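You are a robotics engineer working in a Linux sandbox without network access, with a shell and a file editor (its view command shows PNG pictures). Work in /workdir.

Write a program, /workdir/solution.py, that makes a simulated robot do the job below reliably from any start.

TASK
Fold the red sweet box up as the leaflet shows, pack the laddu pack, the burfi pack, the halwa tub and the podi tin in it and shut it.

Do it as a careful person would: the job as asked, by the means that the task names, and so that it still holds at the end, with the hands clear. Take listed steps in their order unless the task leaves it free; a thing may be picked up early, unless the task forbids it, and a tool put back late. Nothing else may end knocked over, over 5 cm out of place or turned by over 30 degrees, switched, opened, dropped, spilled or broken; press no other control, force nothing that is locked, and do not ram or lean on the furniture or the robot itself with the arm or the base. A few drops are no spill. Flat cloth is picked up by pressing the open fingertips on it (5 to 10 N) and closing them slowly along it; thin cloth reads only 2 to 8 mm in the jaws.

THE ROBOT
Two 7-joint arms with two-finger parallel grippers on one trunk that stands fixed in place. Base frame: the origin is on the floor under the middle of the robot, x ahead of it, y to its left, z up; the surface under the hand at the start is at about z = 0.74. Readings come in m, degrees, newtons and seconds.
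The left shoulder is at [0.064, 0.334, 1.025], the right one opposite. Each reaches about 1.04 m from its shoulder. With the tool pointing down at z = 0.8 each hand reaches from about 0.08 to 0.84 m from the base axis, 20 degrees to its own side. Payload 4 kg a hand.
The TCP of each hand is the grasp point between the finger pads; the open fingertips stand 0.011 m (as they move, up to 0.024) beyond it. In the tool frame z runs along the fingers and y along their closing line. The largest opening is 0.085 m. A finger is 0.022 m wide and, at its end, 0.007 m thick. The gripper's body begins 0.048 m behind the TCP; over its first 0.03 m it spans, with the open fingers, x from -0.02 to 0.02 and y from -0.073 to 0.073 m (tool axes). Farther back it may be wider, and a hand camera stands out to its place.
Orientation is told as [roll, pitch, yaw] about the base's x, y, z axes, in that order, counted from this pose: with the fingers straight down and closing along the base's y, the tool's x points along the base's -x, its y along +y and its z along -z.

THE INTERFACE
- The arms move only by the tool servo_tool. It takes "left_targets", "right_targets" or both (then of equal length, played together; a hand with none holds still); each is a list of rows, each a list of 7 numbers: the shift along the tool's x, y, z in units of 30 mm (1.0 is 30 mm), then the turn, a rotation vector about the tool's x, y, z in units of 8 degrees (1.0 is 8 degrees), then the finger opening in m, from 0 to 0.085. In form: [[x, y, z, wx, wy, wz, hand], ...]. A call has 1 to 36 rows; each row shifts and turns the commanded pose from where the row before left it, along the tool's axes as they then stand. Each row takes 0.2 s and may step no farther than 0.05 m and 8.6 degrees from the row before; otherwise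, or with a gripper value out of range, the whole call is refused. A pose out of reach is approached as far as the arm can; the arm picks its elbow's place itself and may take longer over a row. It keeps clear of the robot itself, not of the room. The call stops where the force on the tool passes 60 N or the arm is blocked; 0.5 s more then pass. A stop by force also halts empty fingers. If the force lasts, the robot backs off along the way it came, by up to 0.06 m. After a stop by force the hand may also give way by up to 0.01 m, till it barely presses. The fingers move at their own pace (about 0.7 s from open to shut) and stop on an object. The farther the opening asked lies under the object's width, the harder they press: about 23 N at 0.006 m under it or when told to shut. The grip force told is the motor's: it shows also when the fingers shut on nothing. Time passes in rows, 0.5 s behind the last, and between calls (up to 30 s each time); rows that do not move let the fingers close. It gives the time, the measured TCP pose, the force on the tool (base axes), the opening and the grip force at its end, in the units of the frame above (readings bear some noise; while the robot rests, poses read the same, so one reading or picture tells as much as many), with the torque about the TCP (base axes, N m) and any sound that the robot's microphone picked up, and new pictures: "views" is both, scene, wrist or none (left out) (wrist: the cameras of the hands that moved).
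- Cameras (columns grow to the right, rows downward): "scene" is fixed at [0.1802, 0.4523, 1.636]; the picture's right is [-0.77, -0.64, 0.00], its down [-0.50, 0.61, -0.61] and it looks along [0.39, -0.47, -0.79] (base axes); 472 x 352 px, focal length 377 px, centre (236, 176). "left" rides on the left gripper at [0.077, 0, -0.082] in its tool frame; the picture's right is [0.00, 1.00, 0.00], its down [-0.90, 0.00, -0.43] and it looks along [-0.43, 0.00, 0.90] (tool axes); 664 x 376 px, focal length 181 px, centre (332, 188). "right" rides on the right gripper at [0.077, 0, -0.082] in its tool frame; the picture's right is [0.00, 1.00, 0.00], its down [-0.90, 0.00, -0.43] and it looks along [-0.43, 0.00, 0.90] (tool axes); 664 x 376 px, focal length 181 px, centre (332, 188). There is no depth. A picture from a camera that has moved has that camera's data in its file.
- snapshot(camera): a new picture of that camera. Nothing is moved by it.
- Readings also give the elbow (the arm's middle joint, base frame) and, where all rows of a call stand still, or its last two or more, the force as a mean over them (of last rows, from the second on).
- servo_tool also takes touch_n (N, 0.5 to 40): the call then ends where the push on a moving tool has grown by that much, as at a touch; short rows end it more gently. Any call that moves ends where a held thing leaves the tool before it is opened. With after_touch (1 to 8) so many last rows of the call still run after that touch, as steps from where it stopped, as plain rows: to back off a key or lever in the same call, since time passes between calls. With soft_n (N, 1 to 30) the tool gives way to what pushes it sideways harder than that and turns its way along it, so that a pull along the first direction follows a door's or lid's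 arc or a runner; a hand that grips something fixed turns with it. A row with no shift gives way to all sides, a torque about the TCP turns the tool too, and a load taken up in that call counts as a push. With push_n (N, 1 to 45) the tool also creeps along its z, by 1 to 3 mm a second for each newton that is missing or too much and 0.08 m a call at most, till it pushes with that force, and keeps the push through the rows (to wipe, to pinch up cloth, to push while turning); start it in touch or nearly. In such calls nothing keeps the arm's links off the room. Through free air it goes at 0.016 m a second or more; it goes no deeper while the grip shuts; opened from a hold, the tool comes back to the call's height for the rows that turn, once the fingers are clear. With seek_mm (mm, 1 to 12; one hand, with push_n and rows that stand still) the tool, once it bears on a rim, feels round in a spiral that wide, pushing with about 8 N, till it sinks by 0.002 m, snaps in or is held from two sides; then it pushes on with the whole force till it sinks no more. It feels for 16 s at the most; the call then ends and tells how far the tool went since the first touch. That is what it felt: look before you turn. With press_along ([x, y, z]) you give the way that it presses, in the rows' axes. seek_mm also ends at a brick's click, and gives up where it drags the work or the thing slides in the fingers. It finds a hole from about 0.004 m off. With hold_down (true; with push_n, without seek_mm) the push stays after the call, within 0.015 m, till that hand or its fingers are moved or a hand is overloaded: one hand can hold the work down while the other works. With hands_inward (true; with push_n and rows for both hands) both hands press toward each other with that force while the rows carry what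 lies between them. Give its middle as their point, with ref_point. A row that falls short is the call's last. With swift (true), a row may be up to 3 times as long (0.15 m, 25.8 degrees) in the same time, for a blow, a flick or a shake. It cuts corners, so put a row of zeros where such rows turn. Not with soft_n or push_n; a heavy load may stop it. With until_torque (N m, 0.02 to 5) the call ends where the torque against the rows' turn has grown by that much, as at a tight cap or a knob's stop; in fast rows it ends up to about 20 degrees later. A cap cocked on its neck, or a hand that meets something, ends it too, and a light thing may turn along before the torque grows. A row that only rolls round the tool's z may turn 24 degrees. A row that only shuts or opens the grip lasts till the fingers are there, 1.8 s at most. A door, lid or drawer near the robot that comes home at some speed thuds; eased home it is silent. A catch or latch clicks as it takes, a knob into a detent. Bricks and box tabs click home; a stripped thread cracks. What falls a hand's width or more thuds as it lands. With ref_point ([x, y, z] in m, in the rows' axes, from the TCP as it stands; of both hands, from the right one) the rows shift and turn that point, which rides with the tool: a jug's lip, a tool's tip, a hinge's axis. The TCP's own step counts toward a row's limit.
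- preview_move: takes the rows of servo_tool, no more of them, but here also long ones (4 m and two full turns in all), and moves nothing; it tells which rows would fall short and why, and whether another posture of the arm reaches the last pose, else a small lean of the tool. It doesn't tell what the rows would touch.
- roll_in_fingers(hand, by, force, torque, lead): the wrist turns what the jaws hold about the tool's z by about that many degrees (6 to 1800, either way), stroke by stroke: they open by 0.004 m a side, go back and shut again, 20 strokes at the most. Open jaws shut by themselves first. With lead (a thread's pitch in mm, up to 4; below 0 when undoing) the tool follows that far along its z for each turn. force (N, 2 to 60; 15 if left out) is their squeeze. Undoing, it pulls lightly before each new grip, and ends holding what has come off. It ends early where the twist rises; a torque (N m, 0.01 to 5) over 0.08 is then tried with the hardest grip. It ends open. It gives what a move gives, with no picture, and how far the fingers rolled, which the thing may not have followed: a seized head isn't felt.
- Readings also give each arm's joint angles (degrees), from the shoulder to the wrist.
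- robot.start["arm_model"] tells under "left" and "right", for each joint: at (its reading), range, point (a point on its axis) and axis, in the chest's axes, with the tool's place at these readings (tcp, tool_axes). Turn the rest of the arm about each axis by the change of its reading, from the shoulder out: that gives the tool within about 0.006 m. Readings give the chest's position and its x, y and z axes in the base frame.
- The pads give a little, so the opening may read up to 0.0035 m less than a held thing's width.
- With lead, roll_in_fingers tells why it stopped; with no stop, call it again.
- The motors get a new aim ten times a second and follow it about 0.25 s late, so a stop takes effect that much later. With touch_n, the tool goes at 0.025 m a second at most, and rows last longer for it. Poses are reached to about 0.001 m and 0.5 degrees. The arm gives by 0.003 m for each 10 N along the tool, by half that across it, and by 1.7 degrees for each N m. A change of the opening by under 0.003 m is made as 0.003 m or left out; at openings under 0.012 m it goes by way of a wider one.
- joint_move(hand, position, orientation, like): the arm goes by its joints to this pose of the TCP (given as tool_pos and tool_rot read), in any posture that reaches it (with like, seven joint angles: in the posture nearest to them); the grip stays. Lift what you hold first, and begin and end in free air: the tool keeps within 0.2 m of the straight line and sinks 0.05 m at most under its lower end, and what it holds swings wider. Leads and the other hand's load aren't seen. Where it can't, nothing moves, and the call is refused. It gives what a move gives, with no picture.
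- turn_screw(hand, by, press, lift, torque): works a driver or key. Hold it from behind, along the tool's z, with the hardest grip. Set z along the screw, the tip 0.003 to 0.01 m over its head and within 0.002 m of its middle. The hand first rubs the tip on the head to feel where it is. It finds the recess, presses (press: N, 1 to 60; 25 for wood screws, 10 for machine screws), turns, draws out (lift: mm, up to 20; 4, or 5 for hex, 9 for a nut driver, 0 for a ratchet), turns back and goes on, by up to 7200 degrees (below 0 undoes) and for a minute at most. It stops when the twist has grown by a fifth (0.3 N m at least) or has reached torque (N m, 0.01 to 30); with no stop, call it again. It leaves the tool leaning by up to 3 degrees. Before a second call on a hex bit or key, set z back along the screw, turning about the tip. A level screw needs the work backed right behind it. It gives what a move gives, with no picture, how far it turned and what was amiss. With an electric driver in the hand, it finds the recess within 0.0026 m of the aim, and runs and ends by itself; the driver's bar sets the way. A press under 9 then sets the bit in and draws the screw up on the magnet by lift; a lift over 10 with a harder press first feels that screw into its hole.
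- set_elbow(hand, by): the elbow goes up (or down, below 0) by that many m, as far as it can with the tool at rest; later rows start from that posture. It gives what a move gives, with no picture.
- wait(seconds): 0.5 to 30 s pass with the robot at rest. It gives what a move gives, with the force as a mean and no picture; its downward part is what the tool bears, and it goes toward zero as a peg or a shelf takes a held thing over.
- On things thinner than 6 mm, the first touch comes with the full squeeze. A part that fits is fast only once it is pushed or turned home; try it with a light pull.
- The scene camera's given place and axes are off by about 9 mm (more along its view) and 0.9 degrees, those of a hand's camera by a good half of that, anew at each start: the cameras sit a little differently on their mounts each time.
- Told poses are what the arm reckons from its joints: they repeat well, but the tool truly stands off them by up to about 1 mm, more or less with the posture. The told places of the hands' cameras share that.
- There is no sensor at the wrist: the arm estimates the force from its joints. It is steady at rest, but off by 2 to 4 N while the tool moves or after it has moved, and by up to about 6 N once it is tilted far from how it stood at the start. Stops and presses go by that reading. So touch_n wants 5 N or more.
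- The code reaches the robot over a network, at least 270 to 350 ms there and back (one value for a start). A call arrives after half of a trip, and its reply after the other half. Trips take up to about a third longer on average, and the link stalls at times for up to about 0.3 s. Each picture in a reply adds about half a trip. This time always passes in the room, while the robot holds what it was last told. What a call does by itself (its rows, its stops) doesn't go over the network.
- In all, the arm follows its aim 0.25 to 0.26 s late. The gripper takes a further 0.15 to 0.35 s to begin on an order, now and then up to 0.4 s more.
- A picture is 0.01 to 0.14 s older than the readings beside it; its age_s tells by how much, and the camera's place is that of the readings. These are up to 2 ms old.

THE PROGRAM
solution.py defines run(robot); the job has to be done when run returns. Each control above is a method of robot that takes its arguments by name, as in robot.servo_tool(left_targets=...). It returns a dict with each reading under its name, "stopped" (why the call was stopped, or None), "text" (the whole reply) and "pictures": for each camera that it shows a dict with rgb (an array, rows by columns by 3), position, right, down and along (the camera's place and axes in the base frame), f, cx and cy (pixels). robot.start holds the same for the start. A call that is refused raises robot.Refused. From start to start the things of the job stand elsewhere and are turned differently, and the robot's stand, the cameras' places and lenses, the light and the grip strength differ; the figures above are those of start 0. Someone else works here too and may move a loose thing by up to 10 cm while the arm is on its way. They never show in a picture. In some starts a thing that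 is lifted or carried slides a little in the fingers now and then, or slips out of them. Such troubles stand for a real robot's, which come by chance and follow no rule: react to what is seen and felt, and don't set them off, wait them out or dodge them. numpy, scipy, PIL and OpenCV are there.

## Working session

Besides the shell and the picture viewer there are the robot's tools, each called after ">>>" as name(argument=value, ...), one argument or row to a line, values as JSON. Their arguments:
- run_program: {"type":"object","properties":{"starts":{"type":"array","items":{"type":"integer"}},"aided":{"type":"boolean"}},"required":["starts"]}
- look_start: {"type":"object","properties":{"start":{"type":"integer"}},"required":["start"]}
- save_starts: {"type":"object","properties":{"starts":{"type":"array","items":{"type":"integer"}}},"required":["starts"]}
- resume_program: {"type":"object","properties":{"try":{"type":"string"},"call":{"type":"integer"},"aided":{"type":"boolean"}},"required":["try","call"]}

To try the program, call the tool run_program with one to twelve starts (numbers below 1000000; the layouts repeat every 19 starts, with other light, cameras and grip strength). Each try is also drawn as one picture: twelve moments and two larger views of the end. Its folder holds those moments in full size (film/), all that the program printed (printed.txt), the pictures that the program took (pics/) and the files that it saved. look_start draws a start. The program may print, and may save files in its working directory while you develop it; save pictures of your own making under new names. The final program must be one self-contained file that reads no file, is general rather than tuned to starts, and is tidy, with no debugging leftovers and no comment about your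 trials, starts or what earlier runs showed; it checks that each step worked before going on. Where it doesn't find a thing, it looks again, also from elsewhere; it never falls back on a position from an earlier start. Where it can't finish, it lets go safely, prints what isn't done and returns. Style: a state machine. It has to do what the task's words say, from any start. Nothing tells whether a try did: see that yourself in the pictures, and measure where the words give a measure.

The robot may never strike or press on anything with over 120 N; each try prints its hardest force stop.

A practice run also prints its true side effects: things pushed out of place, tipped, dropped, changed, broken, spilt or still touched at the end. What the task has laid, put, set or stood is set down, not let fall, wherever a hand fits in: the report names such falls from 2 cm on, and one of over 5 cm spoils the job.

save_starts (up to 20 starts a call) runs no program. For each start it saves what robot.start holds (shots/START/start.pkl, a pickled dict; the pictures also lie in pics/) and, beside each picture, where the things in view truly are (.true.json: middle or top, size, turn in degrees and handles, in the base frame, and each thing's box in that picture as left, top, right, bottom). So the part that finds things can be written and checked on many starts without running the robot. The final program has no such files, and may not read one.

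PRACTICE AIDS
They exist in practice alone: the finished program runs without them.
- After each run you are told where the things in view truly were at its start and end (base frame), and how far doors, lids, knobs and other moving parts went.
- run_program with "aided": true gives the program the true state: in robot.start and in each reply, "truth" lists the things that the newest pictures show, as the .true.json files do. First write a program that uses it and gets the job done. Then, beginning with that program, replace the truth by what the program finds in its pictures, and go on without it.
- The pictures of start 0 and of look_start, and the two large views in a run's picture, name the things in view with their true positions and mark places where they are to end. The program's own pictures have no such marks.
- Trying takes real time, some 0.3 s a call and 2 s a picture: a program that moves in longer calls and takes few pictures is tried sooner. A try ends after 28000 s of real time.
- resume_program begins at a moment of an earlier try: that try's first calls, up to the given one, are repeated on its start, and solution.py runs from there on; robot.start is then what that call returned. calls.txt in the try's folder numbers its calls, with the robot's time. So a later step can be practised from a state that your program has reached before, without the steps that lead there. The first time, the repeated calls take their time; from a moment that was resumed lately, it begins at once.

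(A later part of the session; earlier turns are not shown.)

```bash
cd /workdir; ls; ls src work runs | head -150; wc -l src/*.py; cat src/mk.sh
```

```text
__pycache__
pics
runs
shots
solution.py
src
start0
work
runs:
002_start12
003_start2
004_start2
005_start2
006_start2
007_start2
008_start2
009_start2
010_start2
011_start12
012_start1
013_start1
014_start2
015_start2
016_start2
017_start2
018_start2
019_start2
020_start2
021_start2
022_start2
023_start2
024_start2
025_start2
026_start2
027_start2
028_start2
029_start2
030_start2
031_start2
032_start2
033_start2
034_start2
035_start2
036_start2
037_start2
038_start2
039_start2
040_start2
041_start2
042_start2
043_start2
044_start2
045_start2
046_start2
047_start2
048_start2
049_start2
050_start1
050_start2
050_start5
051_start13
051_start2
051_start6
052_start0
052_start14
052_start15
052_start17
052_start5
052_start8
053_start1
053_start10
053_start12
053_start14
053_start17
053_start18
053_start3
053_start5
053_start7

src:
core.py
dev.py
ed.py
job.py
mk.sh
model.py
old
old5
sight.py

work:
close.png
dry.py
drylib.py
g1.py
g2.py
g3.py
g4.py
geo.py
grip.py
k1.py
leaf.png
lefts.png
lib.py
maps.png
ov.py
r1.png
rep.py
s.png
scan.py
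scenes.png
sheet.py
src_051
sw.py
sw0.py
v1.py
v2.py
v3.py
vis.py
  289 src/core.py
  130 src/dev.py
   11 src/ed.py
  737 src/job.py
   51 src/model.py
  386 src/sight.py
 1604 total
#!/bin/bash
# mk.sh 'python lines' -> dev solution; mk.sh final -> plain
cd /workdir/src
if [ "$1" = final ]; then cat core.py model.py sight.py job.py > ../solution.py; else (cat core.py model.py sight.py job.py dev.py; echo "$1") > ../solution.py; fi
python3 -m py_compile ../solution.py && wc -l ../solution.py
```

```bash
cd /workdir/src; cat core.py
```

```text
import contextlib
import itertools
import math
import re
from collections import Counter, namedtuple
from functools import partial

import cv2
import numpy as np
from scipy.optimize import least_squares
from scipy.spatial.transform import Rotation

X, Y, Z = np.eye(3)
TOOL_DOWN = np.diag([-1.0, 1.0, -1.0])
HANDS = ("left", "right")
SIDE = {"left": 1, "right": -1}
SHOULDER, WRIST_TO_TCP = np.array([62.0, 332.0, 1025.0]), 309.0
OPEN = 85.0
TABLE = 740.0


def vec(*values):
    return np.array(values, float)


def sind(angle):
    return np.sin(np.radians(angle))


def cosd(angle):
    return np.cos(np.radians(angle))


def wrap(angle):
    return (angle + 180.0) % 360.0 - 180.0


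def turn(rotvec_deg):
    return Rotation.from_rotvec(np.asarray(rotvec_deg, float), degrees=True).as_matrix()


def tip_reach(opening):
    """How far the fingertips stand beyond the TCP at this opening."""
    link = 57.15
    swing = sind(-5.85) + opening / 2 / link
    return 24.0 - link * (cosd(5.85) - math.sqrt(1 - swing * swing))


def attitude_matrix(attitude):
    """Tool axes for (yaw, lean of the wrist toward +x, lean toward +y), in degrees."""
    yaw, lean_x, lean_y = attitude
    return turn((-lean_y, lean_x, 0)) @ turn(Z * yaw) @ TOOL_DOWN


def matrix_attitude(axes):
    up = -axes[:, 2]
    side = math.hypot(up[0], up[1])
    lean = up[:2] * math.degrees(math.atan2(side, up[2])) / max(side, 1e-9)
    flat = turn((-lean[1], lean[0], 0)).T @ axes @ TOOL_DOWN
    return vec(math.degrees(math.atan2(flat[1, 0], flat[0, 0])), *lean)


def arc(centre, out, radius, angle):
    """The point at this angle above the level direction out, as seen from the centre."""
    return vec(*centre) + radius * vec(out[0] * cosd(angle), out[1] * cosd(angle), sind(angle))


class Frame:
    """An upright frame: origin in base mm, yaw in degrees."""

    def __init__(self, x, y, z, yaw):
        self.origin, self.yaw = vec(x, y, z), yaw
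        self.axes = turn(Z * yaw)

    def to_base(self, points):
        return np.asarray(points, float) @ self.axes.T + self.origin

    def to_local(self, points):
        return (np.asarray(points, float) - self.origin) @ self.axes

    def attitude(self, attitude):
        return vec(attitude[0] + self.yaw, *(self.axes[:2, :2] @ np.asarray(attitude[1:], float)))

    def way(self, point, attitude=None, opening=None, speed=None, spot=(0, 0)):
        """The waypoint that puts this spot of the fingertips' plane at a point of the frame."""
        if attitude is None:
            return Way(self.to_base(point), None, opening, speed)
        tip = vec(*point) - attitude_matrix(attitude) @ vec(*spot, 0)
        return Way(self.to_base(tip), self.attitude(attitude), opening, speed)


# A waypoint of the point between the fingertips; None keeps the value before. Speed is in mm a row.
Way = namedtuple("Way", "tip attitude opening speed", defaults=(None,) * 4)
STILL = Way()


def pause(rows):
    return [STILL] * rows


class Setback(Exception):
    """A step has not gone as planned."""


class Chain:
    """The joints of one arm."""

    def __init__(self, start, hand):
        model = start["arm_model"][hand]
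        self.side, self.rest = SIDE[hand], vec(*model["at"])
        self.points = 1000 * (np.array(model["point"]) + start["chest position"])
        self.axes = np.array(model["axis"])
        self.place = 1000 * (vec(*model["tcp"]) + start["chest position"])
        self.tool = np.array(model["tool_axes"]).T

    def forward(self, joints):
        place, tool = self.place, self.tool
        for point, axis, angle in zip(self.points[::-1], self.axes[::-1], (joints - self.rest)[::-1]):
            swing = turn(axis * angle)
            place, tool = swing @ (place - point) + point, swing @ tool
        return place, tool

    def posture(self, place, attitude):
        """The joint angles for this pose of the TCP with the elbow upright."""
        axes = attitude_matrix(attitude)
        wrist = place - axes[:, 2] * WRIST_TO_TCP
        bearing = math.degrees(math.atan2(wrist[1] - self.side * SHOULDER[1], wrist[0] - SHOULDER[0]))

        def misses(free):
            at, tool = self.forward(np.insert(free, 2, 0.0))
            return np.append(at - place, 200 * (tool - axes))

        seed = [-self.side * bearing, 30, 100, 0, 50, self.side * (180 + bearing - attitude[0])]
        bounds = [-180, -30, 0, -360, 0, -720], [180, 126, 180, 360, 180, 720]
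        return wrap(np.insert(least_squares(misses, seed, bounds=bounds).x, 2, 0.0))


def comfort(hand, way):
    """How far, in about mm, an arm in this pose is from the ends of its reach and of its wrist's roll."""
    wrist = way.tip - attitude_matrix(way.attitude)[:, 2] * (WRIST_TO_TCP + 20) - SHOULDER * (1, SIDE[hand], 1)
    roll = wrap(180 + math.degrees(math.atan2(wrist[1], wrist[0])) - way.attitude[0])
    return min(np.linalg.norm(wrist) - 270, 700 - np.linalg.norm(wrist), 3 * (160 - abs(roll)), 220 - SIDE[hand] * wrist[1])


class Arms:
    """Turns waypoints into servo rows and keeps track of each hand's commanded pose."""

    ROW_SHIFT, ROW_TURN, MAX_ROWS = 47.0, 8.3, 36

    def __init__(self, robot):
        self.robot = robot
        self.reading = dict(robot.start)
        self.chains = {hand: Chain(robot.start, hand) for hand in HANDS}
        self.clicked = False
        self.aim = {}
        for hand in HANDS:
            self.resync(hand, opening=self.gap(hand))

    def note(self, reply):
        self.reading.update(reply)
        self.clicked |= "click" in reply["text"]

    def gap(self, hand):
        return min(OPEN, max(0.0, 1000 * self.reading[hand + "_opening"]))

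    def pose(self, hand):
        axes = Rotation.from_euler("xyz", self.reading[hand + "_tool_rot"], degrees=True).as_matrix()
        return 1000 * vec(*self.reading[hand + "_tool_pos"]), axes @ TOOL_DOWN

    def tip(self, hand, spot=(0, 0)):
        """Where this spot of the fingertips' plane is."""
        place, axes = self.pose(hand)
        return place + axes @ vec(*spot, tip_reach(self.gap(hand)))

    def resync(self, hand, opening=None):
        """Takes the measured pose as the commanded one."""
        place, axes = self.pose(hand)
        opening = self.aim[hand].opening if opening is None else opening
        self.aim[hand] = Way(place + axes[:, 2] * tip_reach(opening), matrix_attitude(axes), opening)

    def _steps(self, old, path):
        """Cuts a path into waypoints, one for each row."""
        steps = []
        for way in path:
            new = Way(*(a if b is None else np.asarray(b, float) for a, b in zip(old[:3], way)))
            new = new._replace(attitude=old.attitude + wrap(new.attitude - old.attitude))
            shift, swing = np.linalg.norm(new.tip - old.tip), np.linalg.norm(new.attitude - old.attitude)
            grow = abs(tip_reach(new.opening) - tip_reach(old.opening))
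            count = math.ceil(max(1, shift / (way.speed or self.ROW_SHIFT), swing / self.ROW_TURN,
                                  (shift + grow + 0.42 * swing) / self.ROW_SHIFT))
            steps += [Way(*(a + (b - a) * i / count for a, b in zip(old[:3], new))) for i in range(1, count + 1)]
            old = new
        return steps

    @staticmethod
    def _rows(start, steps):
        rows = []
        for old, new in zip([start] + steps, steps):
            axes, new_axes = attitude_matrix(old.attitude), attitude_matrix(new.attitude)
            shift = new.tip - new_axes[:, 2] * tip_reach(new.opening) - old.tip + axes[:, 2] * tip_reach(old.opening)
            swing = Rotation.from_matrix(axes.T @ new_axes).as_rotvec(degrees=True)
            opening = min(OPEN, max(0.0, float(new.opening)))
            rows.append([*map(float, axes.T @ shift / 30), *map(float, swing / 8), opening / 1000])
        return rows

    def go(self, hand, *path, laden=False, **options):
        """Plays a path and tells whether a touch ended it. Any other mishap is a setback."""
        steps = self._steps(self.aim[hand], path)
        while steps:
            part = steps[:self.MAX_ROWS]
            self.note(self.robot.servo_tool(**{hand + "_targets": self._rows(self.aim[hand], part)}, **options))
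            stopped, text = self.reading["stopped"], self.reading["text"]
            row = re.search(r"stopped in row (\d+)", text)
            played = min(int(row[1]), len(part)) if row else len(part)
            wanted = self.aim[hand] = part[played - 1]
            steps = steps[played:]
            if stopped or "out of reach" in text or "push_n" in options:
                self.resync(hand)
                steps = self._steps(self.aim[hand], steps)
            if stopped and "as much as was asked" in text:
                return True
            if stopped and (laden or "left the tool" not in text):
                raise Setback(f"the {hand} hand was stopped: {stopped}")
            if "out of reach" in text and np.linalg.norm(self.aim[hand].tip - wanted.tip) > 12:
                raise Setback(f"the {hand} hand cannot reach")
        return False

    def reach(self, hand, *path):
        """Follows a path that ends in free air, and corrects the hand's pose there."""
        goal = self._steps(self.aim[hand], path)[-1]
        self.go(hand, *path)
        self._correct(hand, goal)

    def _correct(self, hand, goal):
        for _ in range(3):
            aimed = self.aim[hand]
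            self.resync(hand)
            if (np.linalg.norm(self.aim[hand].tip - goal.tip) < 1.3 and abs(aimed.opening - goal.opening) < 0.1
                    and np.linalg.norm(wrap(self.aim[hand].attitude - goal.attitude)) < 1.0):
                self.aim[hand] = aimed
                return
            self.go(hand, goal, STILL)

    def travel(self, hand, way):
        """Goes by the joints to a pose in free air, where the elbow then stands upright."""
        axes = attitude_matrix(way.attitude)
        place = way.tip - axes[:, 2] * tip_reach(way.opening)
        posture, now = self.chains[hand].posture(place, way.attitude), self.reading[hand + "_joint angles"]
        if np.abs(posture - now).max() > 12:
            angles = Rotation.from_matrix(axes @ TOOL_DOWN).as_euler("xyz", degrees=True)
            try:
                self.note(self.robot.joint_move(hand=hand, position=(place / 1000).tolist(), orientation=angles.tolist(),
                                                like=posture.tolist()))
            except self.robot.Refused:
                halfway = matrix_attitude(self.chains[hand].forward((posture + now) / 2)[1])
                self.go(hand, Way((self.aim[hand].tip + way.tip) / 2, halfway), way, STILL)
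            self.resync(hand)
            if self.reading["stopped"]:
                raise Setback(f"the {hand} arm was stopped: {self.reading['stopped']}")
        self._correct(hand, way)

    def shift(self, hand, offset, speed=None):
        """The waypoint that lies this far from the hand's commanded pose."""
        return Way(self.aim[hand].tip + offset, speed=speed)

    def feel(self, hand, goal, within, newtons, **options):
        """Moves toward a waypoint and tells whether the fingers met something.

        The force is only an estimate, so a touch that is not within this distance of the waypoint is tried again, harder.
        """
        for force in (newtons, newtons + 2, newtons + 4):
            if not self.go(hand, goal, touch_n=force, **options):
                return False
            if np.linalg.norm(self.aim[hand].tip - goal.tip) < within:
                break
        return True

    def press(self, hand, newtons, *path, **options):
        """Presses straight down with this force, along the path."""
        down = attitude_matrix(self.aim[hand].attitude).T @ -Z
        self.go(hand, *path, push_n=newtons, press_along=list(map(float, down)), **options)

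    def grip(self, hand, opening):
        """Sets the jaws and gives the gap that they then have."""
        self.go(hand, Way(opening=opening), *pause(4))
        return self.gap(hand)

    def wait(self, seconds):
        self.note(self.robot.wait(seconds=seconds))
```

```bash
cd /workdir/src; cat model.py; sed -n 1,390p job.py
```

```text
# ---------------------------------------------------------------- the box
# Box frame: origin under the middle of the base, u toward the lid, v to the left. All sizes in mm.
# The pale cut edge on top of the front wall hides a lip of red on either face.
CARD, LIP = 2.8, 2.0
# A panel's outline in the flat blank, the panel that it hangs on, a point of their crease and the way out from it.
Panel = namedtuple("Panel", "outline parent crease out")


def _panels():
    def whole(half):
        return [*half, *((u, -v) for u, v in half[::-1])]

    panels = {
        "base": Panel(whole([(-59, 98.5), (59, 98.5)]), None, None, None),
        "front": Panel(whole([(-59, 95.5), (-114, 95.5), (-114, 11.5), (-106, 7.5), (-102.5, 0)]), "base", (-59, 0), (-1, 0)),
        "back": Panel(whole([(59, 95.5), (114, 95.5)]), "base", (59, 0), (1, 0)),
        "lid": Panel(whole([(114, 87), (228, 87)]), "back", (114, 0), (1, 0)),
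        "tuck": Panel(whole([(228, 82.5), (256, 82.5), (269, 77.5), (276.5, 66)]), "lid", (228, 0), (1, 0)),
    }
    for hand, side in SIDE.items():
        def add(name, outline, parent, crease):
            panels[f"{hand} {name}"] = Panel([(u, side * v) for u, v in outline], parent, (0, side * crease), (0, side))

        ear = [(62, 95), (111.5, 95), (109.5, 124), (96.5, 149), (67, 149), (62, 144)]
        add("front ear", [(-u, v) for u, v in ear], "front", 95)
        add("back ear", ear, "back", 95)
        add("outer", [(-60, 98.5), (60, 98.5), (60, 153.5), (-60, 153.5)], "base", 98.5)
        add("top", [(-56, 153.5), (56, 153.5), (56, 160), (-56, 160)], f"{hand} outer", 153.5)
        add("inner", [(-56, 160), (56, 160), (53, 212), (-53, 212)], f"{hand} top", 160)
        add("wing", [(116, 87), (222, 87), (205.5, 133), (168, 133), (146, 123), (124, 106)], "lid", 87)
    return panels


PANELS = _panels()
LATCHED = {"front ear": 90.0, "back ear": 90.0, "outer": 90.0, "top": 92.0, "inner": 88.0}


def placements(angles):
    """For each panel the rotation and shift that take a point of the flat blank to its folded place."""
    placed = {}
    for name, panel in PANELS.items():
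        if panel.parent is None:
            placed[name] = np.eye(3), np.zeros(3)
            continue
        fold = turn(np.cross(vec(*panel.out, 0), Z) * angles.get(name, 0.0))
        crease = vec(*panel.crease, CARD / 2)
        axes, shift = placed[panel.parent]
        placed[name] = axes @ fold, axes @ (crease - fold @ crease) + shift
    return placed


# ---------------------------------------------------------------- the job
ALOFT = 240.0
OTHER = {"left": "right", "right": "left"}
# A step of the leaflet: what it is called, its act, whether it is done, where the box must lie for it,
# and the angles that its creases may show after it.
Step = namedtuple("Step", "name act done site guesses")


def combinations(ranges):
    return [dict(zip(ranges, map(float, values))) for values in itertools.product(*ranges.values())]


def finger_extent(attitude, normal):
    """How far the closed fingertips extend along a normal."""
    return np.abs(normal @ attitude_matrix(attitude))[:2] @ (11, 8)


class Job:
    """A state machine: the first step that the pictures do not show done is the next, with the box at its site."""

    TRIES, MOVES = 6, 40

    def __init__(self, robot):
        self.robot, self.arms = robot, Arms(robot)
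        self.cameras = {hand: Camera() for hand in HANDS}
        self.box = Box(x=430.0, y=150.0)
        self.sites = {}
        self.layout = None
        self.sweets = {}
        self.laid, self.packed = set(), set()
        self.steps = self.plan()

    def plan(self):
        def bent(least):
            return lambda: all(self.box[name] >= angle for name, angle in least.items())

        def ears(hand):
            return Step(f"fold the {hand} ears in", partial(self.fold_ears, hand),
                        lambda: not self.open_ears(hand), "open", [])

        def side(hand, site):
            shapes = [(0, 0, 0), (0, 4, 16), (20, 10, 30), (45, 12, 60), (55, 35, 75), (70, 55, 90), (90, 93, 87)]
            names = [f"{hand} {part}" for part in ("outer", "top", "inner")]
            return Step(f"roll the {hand} wall over and latch it", partial(self.fold_side, hand),
                        lambda: self.box.latched(hand), site, [dict(zip(names, shape)) for shape in shapes])

        def wing(hand):
            return Step(f"fold the {hand} wing in", partial(self.fold_wing, hand), bent({f"{hand} wing": 85}),
                        "near", combinations({f"{hand} wing": range(0, 130, 6)}))

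        back = combinations({"back": range(0, 100, 8), "lid": range(-18, 70, 8)})
        return [
            Step("raise the lid", self.raise_lid, bent({"lid": 20}), "first", combinations({"lid": range(0, 70, 5)})),
            Step("start the front crease", self.start_front, bent({"front": 15}), "first",
                 combinations({"front": range(0, 50, 12), "back": (0, 10, 20), "lid": range(5, 70, 10)})),
            Step("lift the back wall", self.lift_back, bent({"back": 22}), "first", back),
            Step("stand the back wall up", self.crease_back, bent({"back": 68}), "back", back),
            Step("stand the front wall up", self.fold_front, bent({"front": 68}), "open",
                 combinations({"front": range(0, 110, 6)})),
            ears("right"), ears("left"), side("right", "open"), side("left", "far"), wing("right"), wing("left"),
            Step("fold the tuck flap", self.fold_tuck, bent({"tuck": 45}), "near", combinations({"tuck": range(-6, 120, 8)})),
            *(Step(f"pack the {sweet.name}", partial(self.pack, sweet), lambda sweet=sweet: sweet in self.packed, "near", [])
              for sweet in SWEETS),
            Step("shut the lid", self.shut, bent({"lid": 84}), "near",
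                 combinations({"lid": (-14, 0, 15, 30, 45, 60, 70, 80, 91), "tuck": (65, 77, 89, 105)})),
        ]

    def run(self):
        left, tries = list(self.steps), Counter()
        try:
            self.survey()
            while left:
                step = left[0]
                if step.done():
                    left.pop(0)
                    continue
                misplaced = self.misplaced(self.sites[step.site])
                task = "move the box" if misplaced else step.name
                tries[task] += 1
                if tries[task] > (self.MOVES if misplaced else self.TRIES):
                    raise Setback(f"could not {task}")
                if misplaced:
                    self.attempt(task, partial(self.move_box, self.sites[step.site]), [])
                else:
                    self.attempt(task, step.act, step.guesses)
            print("The box is folded, packed and shut.")
        except (Setback, self.robot.Refused) as trouble:
            self.let_go()
            print(f"Giving up: {trouble}. Not done: {', '.join(step.name for step in left)}.")

    def attempt(self, name, act, guesses):
        """Tries an act, clears the hands and looks at what has come of it."""
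        try:
            act()
        except (Setback, self.robot.Refused) as trouble:
            print(f"Setback in '{name}': {trouble}.")
        self.let_go()
        self.inspect(guesses)

    # ------------------------------------------------------------ looking
    def views(self, hands=HANDS):
        arms = self.arms
        hulls = [hull for hand in HANDS for hull in gripper_hulls(*arms.pose(hand), arms.gap(hand))]
        return [View(self.robot.snapshot(camera=hand)["pictures"][hand], self.cameras[hand], hulls) for hand in hands]

    def views_around(self, x=440.0):
        """Pictures of the whole work place from three sides."""
        views = []
        for left, right in (((20, -10, 0), (90, 0, -10)), ((170, 10, 0), (200, 10, 0)), ((270, 0, 10), (350, -10, 0))):
            self.arms.travel("left", Way(vec(x, 230, TABLE + 270), vec(*left), 0.0))
            self.arms.travel("right", Way(vec(x, -110, TABLE + 270), vec(*right), 0.0))
            views += self.views()
        return views

    def survey(self):
        """Finds the blank, the sweets and the free table, and calibrates the hands' cameras on the blank."""
        for x in (440.0, 390.0, 490.0):
            views = self.views_around(x)
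            box = self.box.search(views, 260, 180)
            for _ in range(2):
                box, share = box.fit(views, cameras=list(self.cameras.values()))
            found = {sweet: find_sweet(views, sweet, vec(460, -220, TABLE + TRAY), 280) for sweet in SWEETS}
            self.sweets = {sweet: frame for sweet, frame in found.items() if frame}
            if share > 0.7 and len(self.sweets) > 2:
                break
        else:
            raise Setback("the blank or the sweets are not to be seen")
        self.box = box
        self.layout = layout = Layout(views, box, self.sweets.values())
        open_x, open_y = max(460, layout.edge + 145), max(120, layout.tray + 255)
        near_y = max(90, layout.tray + 130)
        far_x = min(465 + 0.5 * near_y, layout.limit(near_y - 130, near_y + 200) - 80)
        first = vec(max(325, layout.edge + 108), max(245, open_y))
        self.sites = {"first": first, "back": np.minimum(first, (max(410, layout.edge + 70), np.inf)), "open": vec(open_x, open_y),
                      "far": vec(far_x, near_y), "near": vec(440, near_y)}

    def measure(self, views, guesses=None, shift=130):
        """Fits the box to the views, also if it has been moved by up to this shift. Tells whether it was found.

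        With guesses, the creases that have been bent and are not locked are fitted too.
        """
        box, locked = self.box, self.box.locked()
        for _ in range(2):
            creases = []
            if guesses is not None:
                box = box.likeliest(views, guesses)
                creases = [name for name in PANELS if "ear" not in name and name not in locked
                           and (box[name] > 0 or box["back"] > 0 and name in ("lid", "tuck"))]
            fitted, share = box.fit(views, creases)
            if share > 0.52:
                self.box = fitted.but(fitted.locked())
                return True
            box = box.search(views, shift, 40)
        return False

    def views_over_box(self):
        """Pictures of the box from behind, if its walls stand, from the left, and last from ahead and above."""
        arms, views, x, y = self.arms, [], self.box["x"], self.box["y"]
        ahead = Way(vec(min(520, x + 20), min(215, y - 30), TABLE + ALOFT), vec(355, -15, -15), 0.0)
        self.stand_back("left")
        if self.box["front"] > 50:
            arms.travel("right", Way(vec(min(570, x + 110), min(130, y - 105), TABLE + ALOFT), vec(270, -5, -8), 0.0))
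            views = self.views(["right"])
            arms.reach("right", ahead)
        arms.travel("right", ahead)
        return views + self.views()

    def inspect(self, guesses):
        """Looks the box over, from elsewhere if it is not found, and once more if it was not where expected."""
        for _ in range(2):
            expected, views = self.box.frame.origin, self.views_over_box()
            if not self.measure(views, guesses) and not self.measure(self.views_around(), guesses, 260):
                raise Setback("the box is not to be seen")
            if np.linalg.norm(self.box.frame.origin - expected) < 50:
                break
        for hand in HANDS:
            if self.box["front"] > 50 and self.box[f"{hand} outer"] < 30:
                self.box = self.box.but({name: self.box.trace_ear(views, name) for name in (f"{hand} front ear", f"{hand} back ear")})
        if self.box.latched("left") and self.box["lid"] < 10:
            self.count_packed(views[-1:])

    def count_packed(self, views):
        """A sweet is packed if it has been laid in the box and is seen there."""
        inside = {sweet: frame for sweet in SWEETS
                  if (frame := find_sweet(views, sweet, self.box.frame.to_base(Z * CARD), 70)) and self.box.holds(frame.origin)}
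        self.sweets.update(inside)
        self.packed = self.laid & set(inside)

    def check_unmoved(self):
        before = self.box
        if not self.measure(self.views()) or np.linalg.norm(self.box.frame.to_base(Y * 100) - before.frame.to_base(Y * 100)) > 8:
            raise Setback("the box has been moved")

    # ------------------------------------------------------------ common motions
    def way(self, *args, **options):
        return self.box.frame.way(*args, **options)

    def local(self, hand, spot=(0, 0)):
        return self.box.frame.to_local(self.arms.tip(hand, spot))

    def offset(self, hand, offset, speed=None):
        return self.arms.shift(hand, self.box.frame.axes @ vec(*offset), speed)

    def withdraw(self, hand, height=ALOFT):
        """Lets go of any card and lifts the hand straight up."""
        arms = self.arms
        if arms.gap(hand) > max(1.5, arms.aim[hand].opening + 1):
            arms.grip(hand, min(OPEN, arms.gap(hand) + 16))
        rise = TABLE + height - arms.aim[hand].tip[2]
        if rise > 30:
            arms.reach(hand, arms.shift(hand, Z * 25, 12), arms.shift(hand, Z * rise))

    def let_go(self):
        for hand in sorted(HANDS, key=lambda hand: -self.arms.tip(hand)[2]):
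            for _ in range(2):
                with contextlib.suppress(Setback, self.robot.Refused):
                    self.withdraw(hand)
                    break

    def stand_back(self, hand, beyond=None):
        """Takes a hand up to its own side of the box, or of a further y, from where it overlooks the box."""
        side = SIDE[hand]
        y = side * max(side * self.box["y"], -np.inf if beyond is None else side * beyond) + side * 165
        self.arms.travel(hand, Way(vec(max(430, self.box["x"]), y, TABLE + ALOFT), vec(180 + 90 * side, 0, 3 * side), 0.0))

    def hover(self, hand, point, attitude, opening=0.0, spot=(0, 0)):
        """Comes down from aloft onto a point in free air."""
        self.arms.travel(hand, self.way((*point[:2], ALOFT), attitude, opening, spot=spot))
        self.arms.reach(hand, self.way(point, attitude, spot=spot))

    def alight(self, hand, point, attitude, opening=0.0):
        """Sets the fingertips down on a point of the box."""
        self.hover(hand, (*point[:2], 75), attitude, opening)
        if not self.arms.feel(hand, self.way(vec(*point) - Z * 12), 21, 7) or self.local(hand)[2] > point[2] + 9:
            raise Setback("the fingers did not come down on the card")

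    def hold(self, hand, point, attitude, newtons):
        """Presses on a point of the box to keep it in place while the other hand works."""
        self.alight(hand, point, attitude)
        ease = self.offset(hand, vec(*attitude[1:], 0) * newtons * 0.006 * (point[2] < 10), 2)
        self.arms.press(hand, newtons, *pause(3), ease, *pause(2), hold_down=True)
        self.check_unmoved()

    def hold_base(self, hand):
        side = SIDE[hand]
        self.hold(hand, (-8, side * 45, CARD), (180 + 90 * side, 0, side * 15), 30)

    def feel_edge(self, hand, edge, out, attitude, spot):
        """Sets a spot of the fingertips on the table against a flat panel's edge, not on top of it, and gives its place."""
        arms, start = self.arms, vec(*edge, 0) + vec(*out, 0) * 8
        arms.reach(hand, self.way(start + Z * 60, attitude, spot=spot))
        for _ in range(3):
            arms.reach(hand, self.way((*start[:2], 8), attitude, spot=spot))
            if not arms.feel(hand, self.offset(hand, -Z * 20), 15, 5) or self.local(hand, spot)[2] > 3:
                continue
            start[2] = self.local(hand, spot)[2] + 0.3
            arms.reach(hand, self.way(start, attitude, spot=spot))
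            if arms.feel(hand, self.offset(hand, vec(*out, 0) * -20), 16.5, 5) and self.local(hand, spot)[2] < start[2] + 1.3:
                return self.local(hand, spot)
        raise Setback("the card's edge was not felt")

    def point_of(self, panel, point, angles=None):
        """Where a point of the flat blank now is in the box's frame, and the normal of its panel."""
        axes, shift = placements({**self.box.values, **(angles or {})})[panel]
        return axes @ vec(*point) + shift, axes[:, 2]

    # ------------------------------------------------------------ moving the box
    def misplaced(self, site):
        return np.linalg.norm(self.box.frame.origin[:2] - site) > 17 or abs(self.box["yaw"]) > 7

    def move_box(self, site):
        """One stroke toward the site. A blank that lies askew is first turned where there is room."""
        frame = self.box.frame
        centre = frame.to_base(X * 50)[:2]
        room = vec(min(centre[0], self.layout.limit(centre[1] - 200, centre[1] + 250) - 270),
                   max(centre[1], self.layout.tray + 270))
        if self.box.latched("right"):
            self.carry(Frame(*site, TABLE, 0))
        elif abs(frame.yaw) > 15 and np.linalg.norm(room - centre) > 25:
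            self.slide(room - centre)
        elif abs(frame.yaw) > 15 or abs(frame.yaw) > 7 and np.linalg.norm(site - frame.origin[:2]) < 40:
            self.swivel(np.clip(-frame.yaw, -45, 45))
        else:
            self.slide(site - frame.origin[:2])

    def slide(self, shift):
        """Drags the blank by a fingertip on its base, a little farther than wanted since it slips."""
        def ease(hand, attitude):
            way = self.way(Z * CARD, attitude)
            return min(comfort(hand, way._replace(tip=way.tip + offset + Z * rise)) for offset in (0, stroke) for rise in (0, ALOFT))

        stroke, yaw = vec(*shift, 0) * (1.04 + 5 / np.linalg.norm(shift)), self.box["yaw"]
        across = turn(Z * (-20 - yaw)) @ Y
        hand, point, attitude = max(("right", across * 8, (340 - yaw, *across[:2] * -12)), ("left", 0 * Z, (270 - yaw, 0, 0)),
                                    key=lambda choice: min(ease(choice[0], choice[2]), 20))
        self.stand_back(OTHER[hand], beyond=self.box["y"] + shift[1])
        self.alight(hand, point + Z * CARD, attitude)
        self.check_unmoved()
        self.arms.press(hand, 12, *pause(3), self.arms.shift(hand, stroke, 15), STILL)
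        self.box = self.box.but({"x": self.box["x"] + shift[0], "y": self.box["y"] + shift[1]})

    def swivel(self, angle):
        """Turns the blank about its centre with both open fingertips on a side flap."""
        def turned(by):
            frame = self.box.frame
            return Frame(*frame.to_base(X * 50 - turn(Z * by) @ X * 50), frame.yaw + by)

        def stroke(point, attitude, speed=None):
            return [turned(by).way(point, attitude, speed=speed) for by in np.linspace(0, 1.25 * angle, 8)]

        def ease(hand, point, attitude):
            ways = stroke(point, attitude)
            return min(min(comfort(hand, way), way.tip[0] - self.layout.edge - 30) for way in ways) - abs(attitude[2])

        flap = 186 if self.box["back"] > 10 else 126
        hand, point, attitude = max(((hand, (0, side * flap, CARD), (yaw, 0, lean)) for hand in HANDS for side in (1, -1)
                                     for yaw in (90, 270) for lean in (0, -20, 20)), key=lambda choice: ease(*choice))
        side = SIDE[hand]
        self.stand_back(OTHER[hand], beyond=side * min(side * way.tip[1] for way in stroke(point, attitude)) - side * 110)
        self.alight(hand, point, attitude, OPEN)
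        self.check_unmoved()
        self.arms.press(hand, 12, *pause(3))
        self.arms.press(hand, 12, *stroke((*point[:2], self.arms.aim[hand].tip[2] - TABLE), attitude, 12), STILL)
        self.box = self.box.but(dict(zip(Box.POSE, (*turned(angle).origin[:2], wrap(turned(angle).yaw)))))

    def carry(self, goal):
        """Slides the box by its latched right wall."""
        point, attitude = (-32, -95, 32), (360, -5, 0)
        self.stand_back("left", beyond=goal.origin[1])
        self.hover("right", (*point[:2], 80), attitude, 40.0)
        self.check_unmoved()
        if self.arms.feel("right", self.way(point, attitude), 0, 7) or not 6 < self.arms.grip("right", 0) < 14:
            raise Setback("the wall is not between the fingers")
        self.arms.go("right", goal.way(point, attitude, speed=15), STILL, laden=True)
        self.box = self.box.but(dict(zip(Box.POSE, (*goal.origin[:2], goal.yaw))))

    # ------------------------------------------------------------ the walls
    def hold_for_back(self):
        self.hold("right", (-42, 0, CARD), (350, 0, -25), 30)

    def raise_lid(self):
        """Lifts the lid by friction on its end, far enough for it to stay off the table."""
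        arms, hand, out, attitude, spot = self.arms, "left", (1, 0), (270, 5, 0), (0, OPEN / 2)
        self.hold_for_back()
        edge, _ = self.point_of("tuck", (276.5, 20, 0))
        arms.travel(hand, self.way((200, 20, ALOFT), attitude, OPEN))
        if edge[2] < 8:
            hinge = self.feel_edge(hand, edge[:2], out, attitude, spot) - X * 162.5
            arms.go(hand, *(self.way(arc(hinge, out, 158, angle), attitude, speed=20 if angle else 2, spot=spot)
                            for angle in (0, 1.5, 3, 6, 10, 15, 21, 28, 35, 42, 49, 56)), STILL)
        else:
            self.sweep_lid()
        arms.wait(3)
        arms.go(hand, self.offset(hand, (25, 0, 5)), self.offset(hand, (25, 0, 50)))

    def sweep_lid(self):
        """Pushes the raised lid toward upright with the rear one of the open fingers. Gives the place of its crease."""
        hand, attitude, spot = "left", (270, 0, 0), (0, OPEN / 2)
        (foot, _), (edge, _) = self.point_of("back", (114, 20, CARD / 2)), self.point_of("tuck", (276.5, 20, 0))
        slope = min(69, math.degrees(math.atan2(edge[2] - foot[2], edge[0] - foot[0])))
        points = [arc(foot, (1, 0), 162.5, angle) - (4, 0, 15) for angle in np.linspace(slope, 70, 7)]
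        start = np.maximum(points[0] + X * 18, (0, 0, 2))
        self.arms.reach(hand, self.way(start + Z * 50, attitude, OPEN, spot=spot), self.way(start, attitude, spot=spot))
        self.arms.go(hand, *(self.way(np.maximum(point, (0, 0, 2)), attitude, speed=15, spot=spot) for point in points), STILL)
        return foot

    def take_flap(self):
        self.arms.travel("left", self.way((170, 20, ALOFT), (270, 0, 0), OPEN))
        self.sweep_lid()
        if not 1.5 < self.arms.grip("left", 0) < 7:
            raise Setback("the tuck flap is not between the fingers")

    def flap_way(self, base, wall, lid):
        """The hand on the tuck flap, with the base, the back wall and the lid at these slopes."""
        point = vec(-59, 20, CARD / 2)
        for length, slope in ((118, base), (55, wall), (114, lid)):
            point = arc(point, (1, 0), length, slope)
        return self.way(point + Z * 14, speed=12)

    def start_front(self):
        """Gives the front crease its first bend: the wall is held down, and the base is lifted by the lid."""
        arms = self.arms
        self.hold("right", (-77, 0, CARD), (350, 0, -25), 35)
        self.take_flap()
        arms.go("left", *(self.flap_way(slope, slope + 10, 88) for slope in (15, 30, 42, 54)), STILL, laden=True)
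        arms.wait(5)
        arms.go("left", *(self.flap_way(slope, slope + 10, 88) for slope in (42, 30)))
        self.withdraw("right", 70)
```

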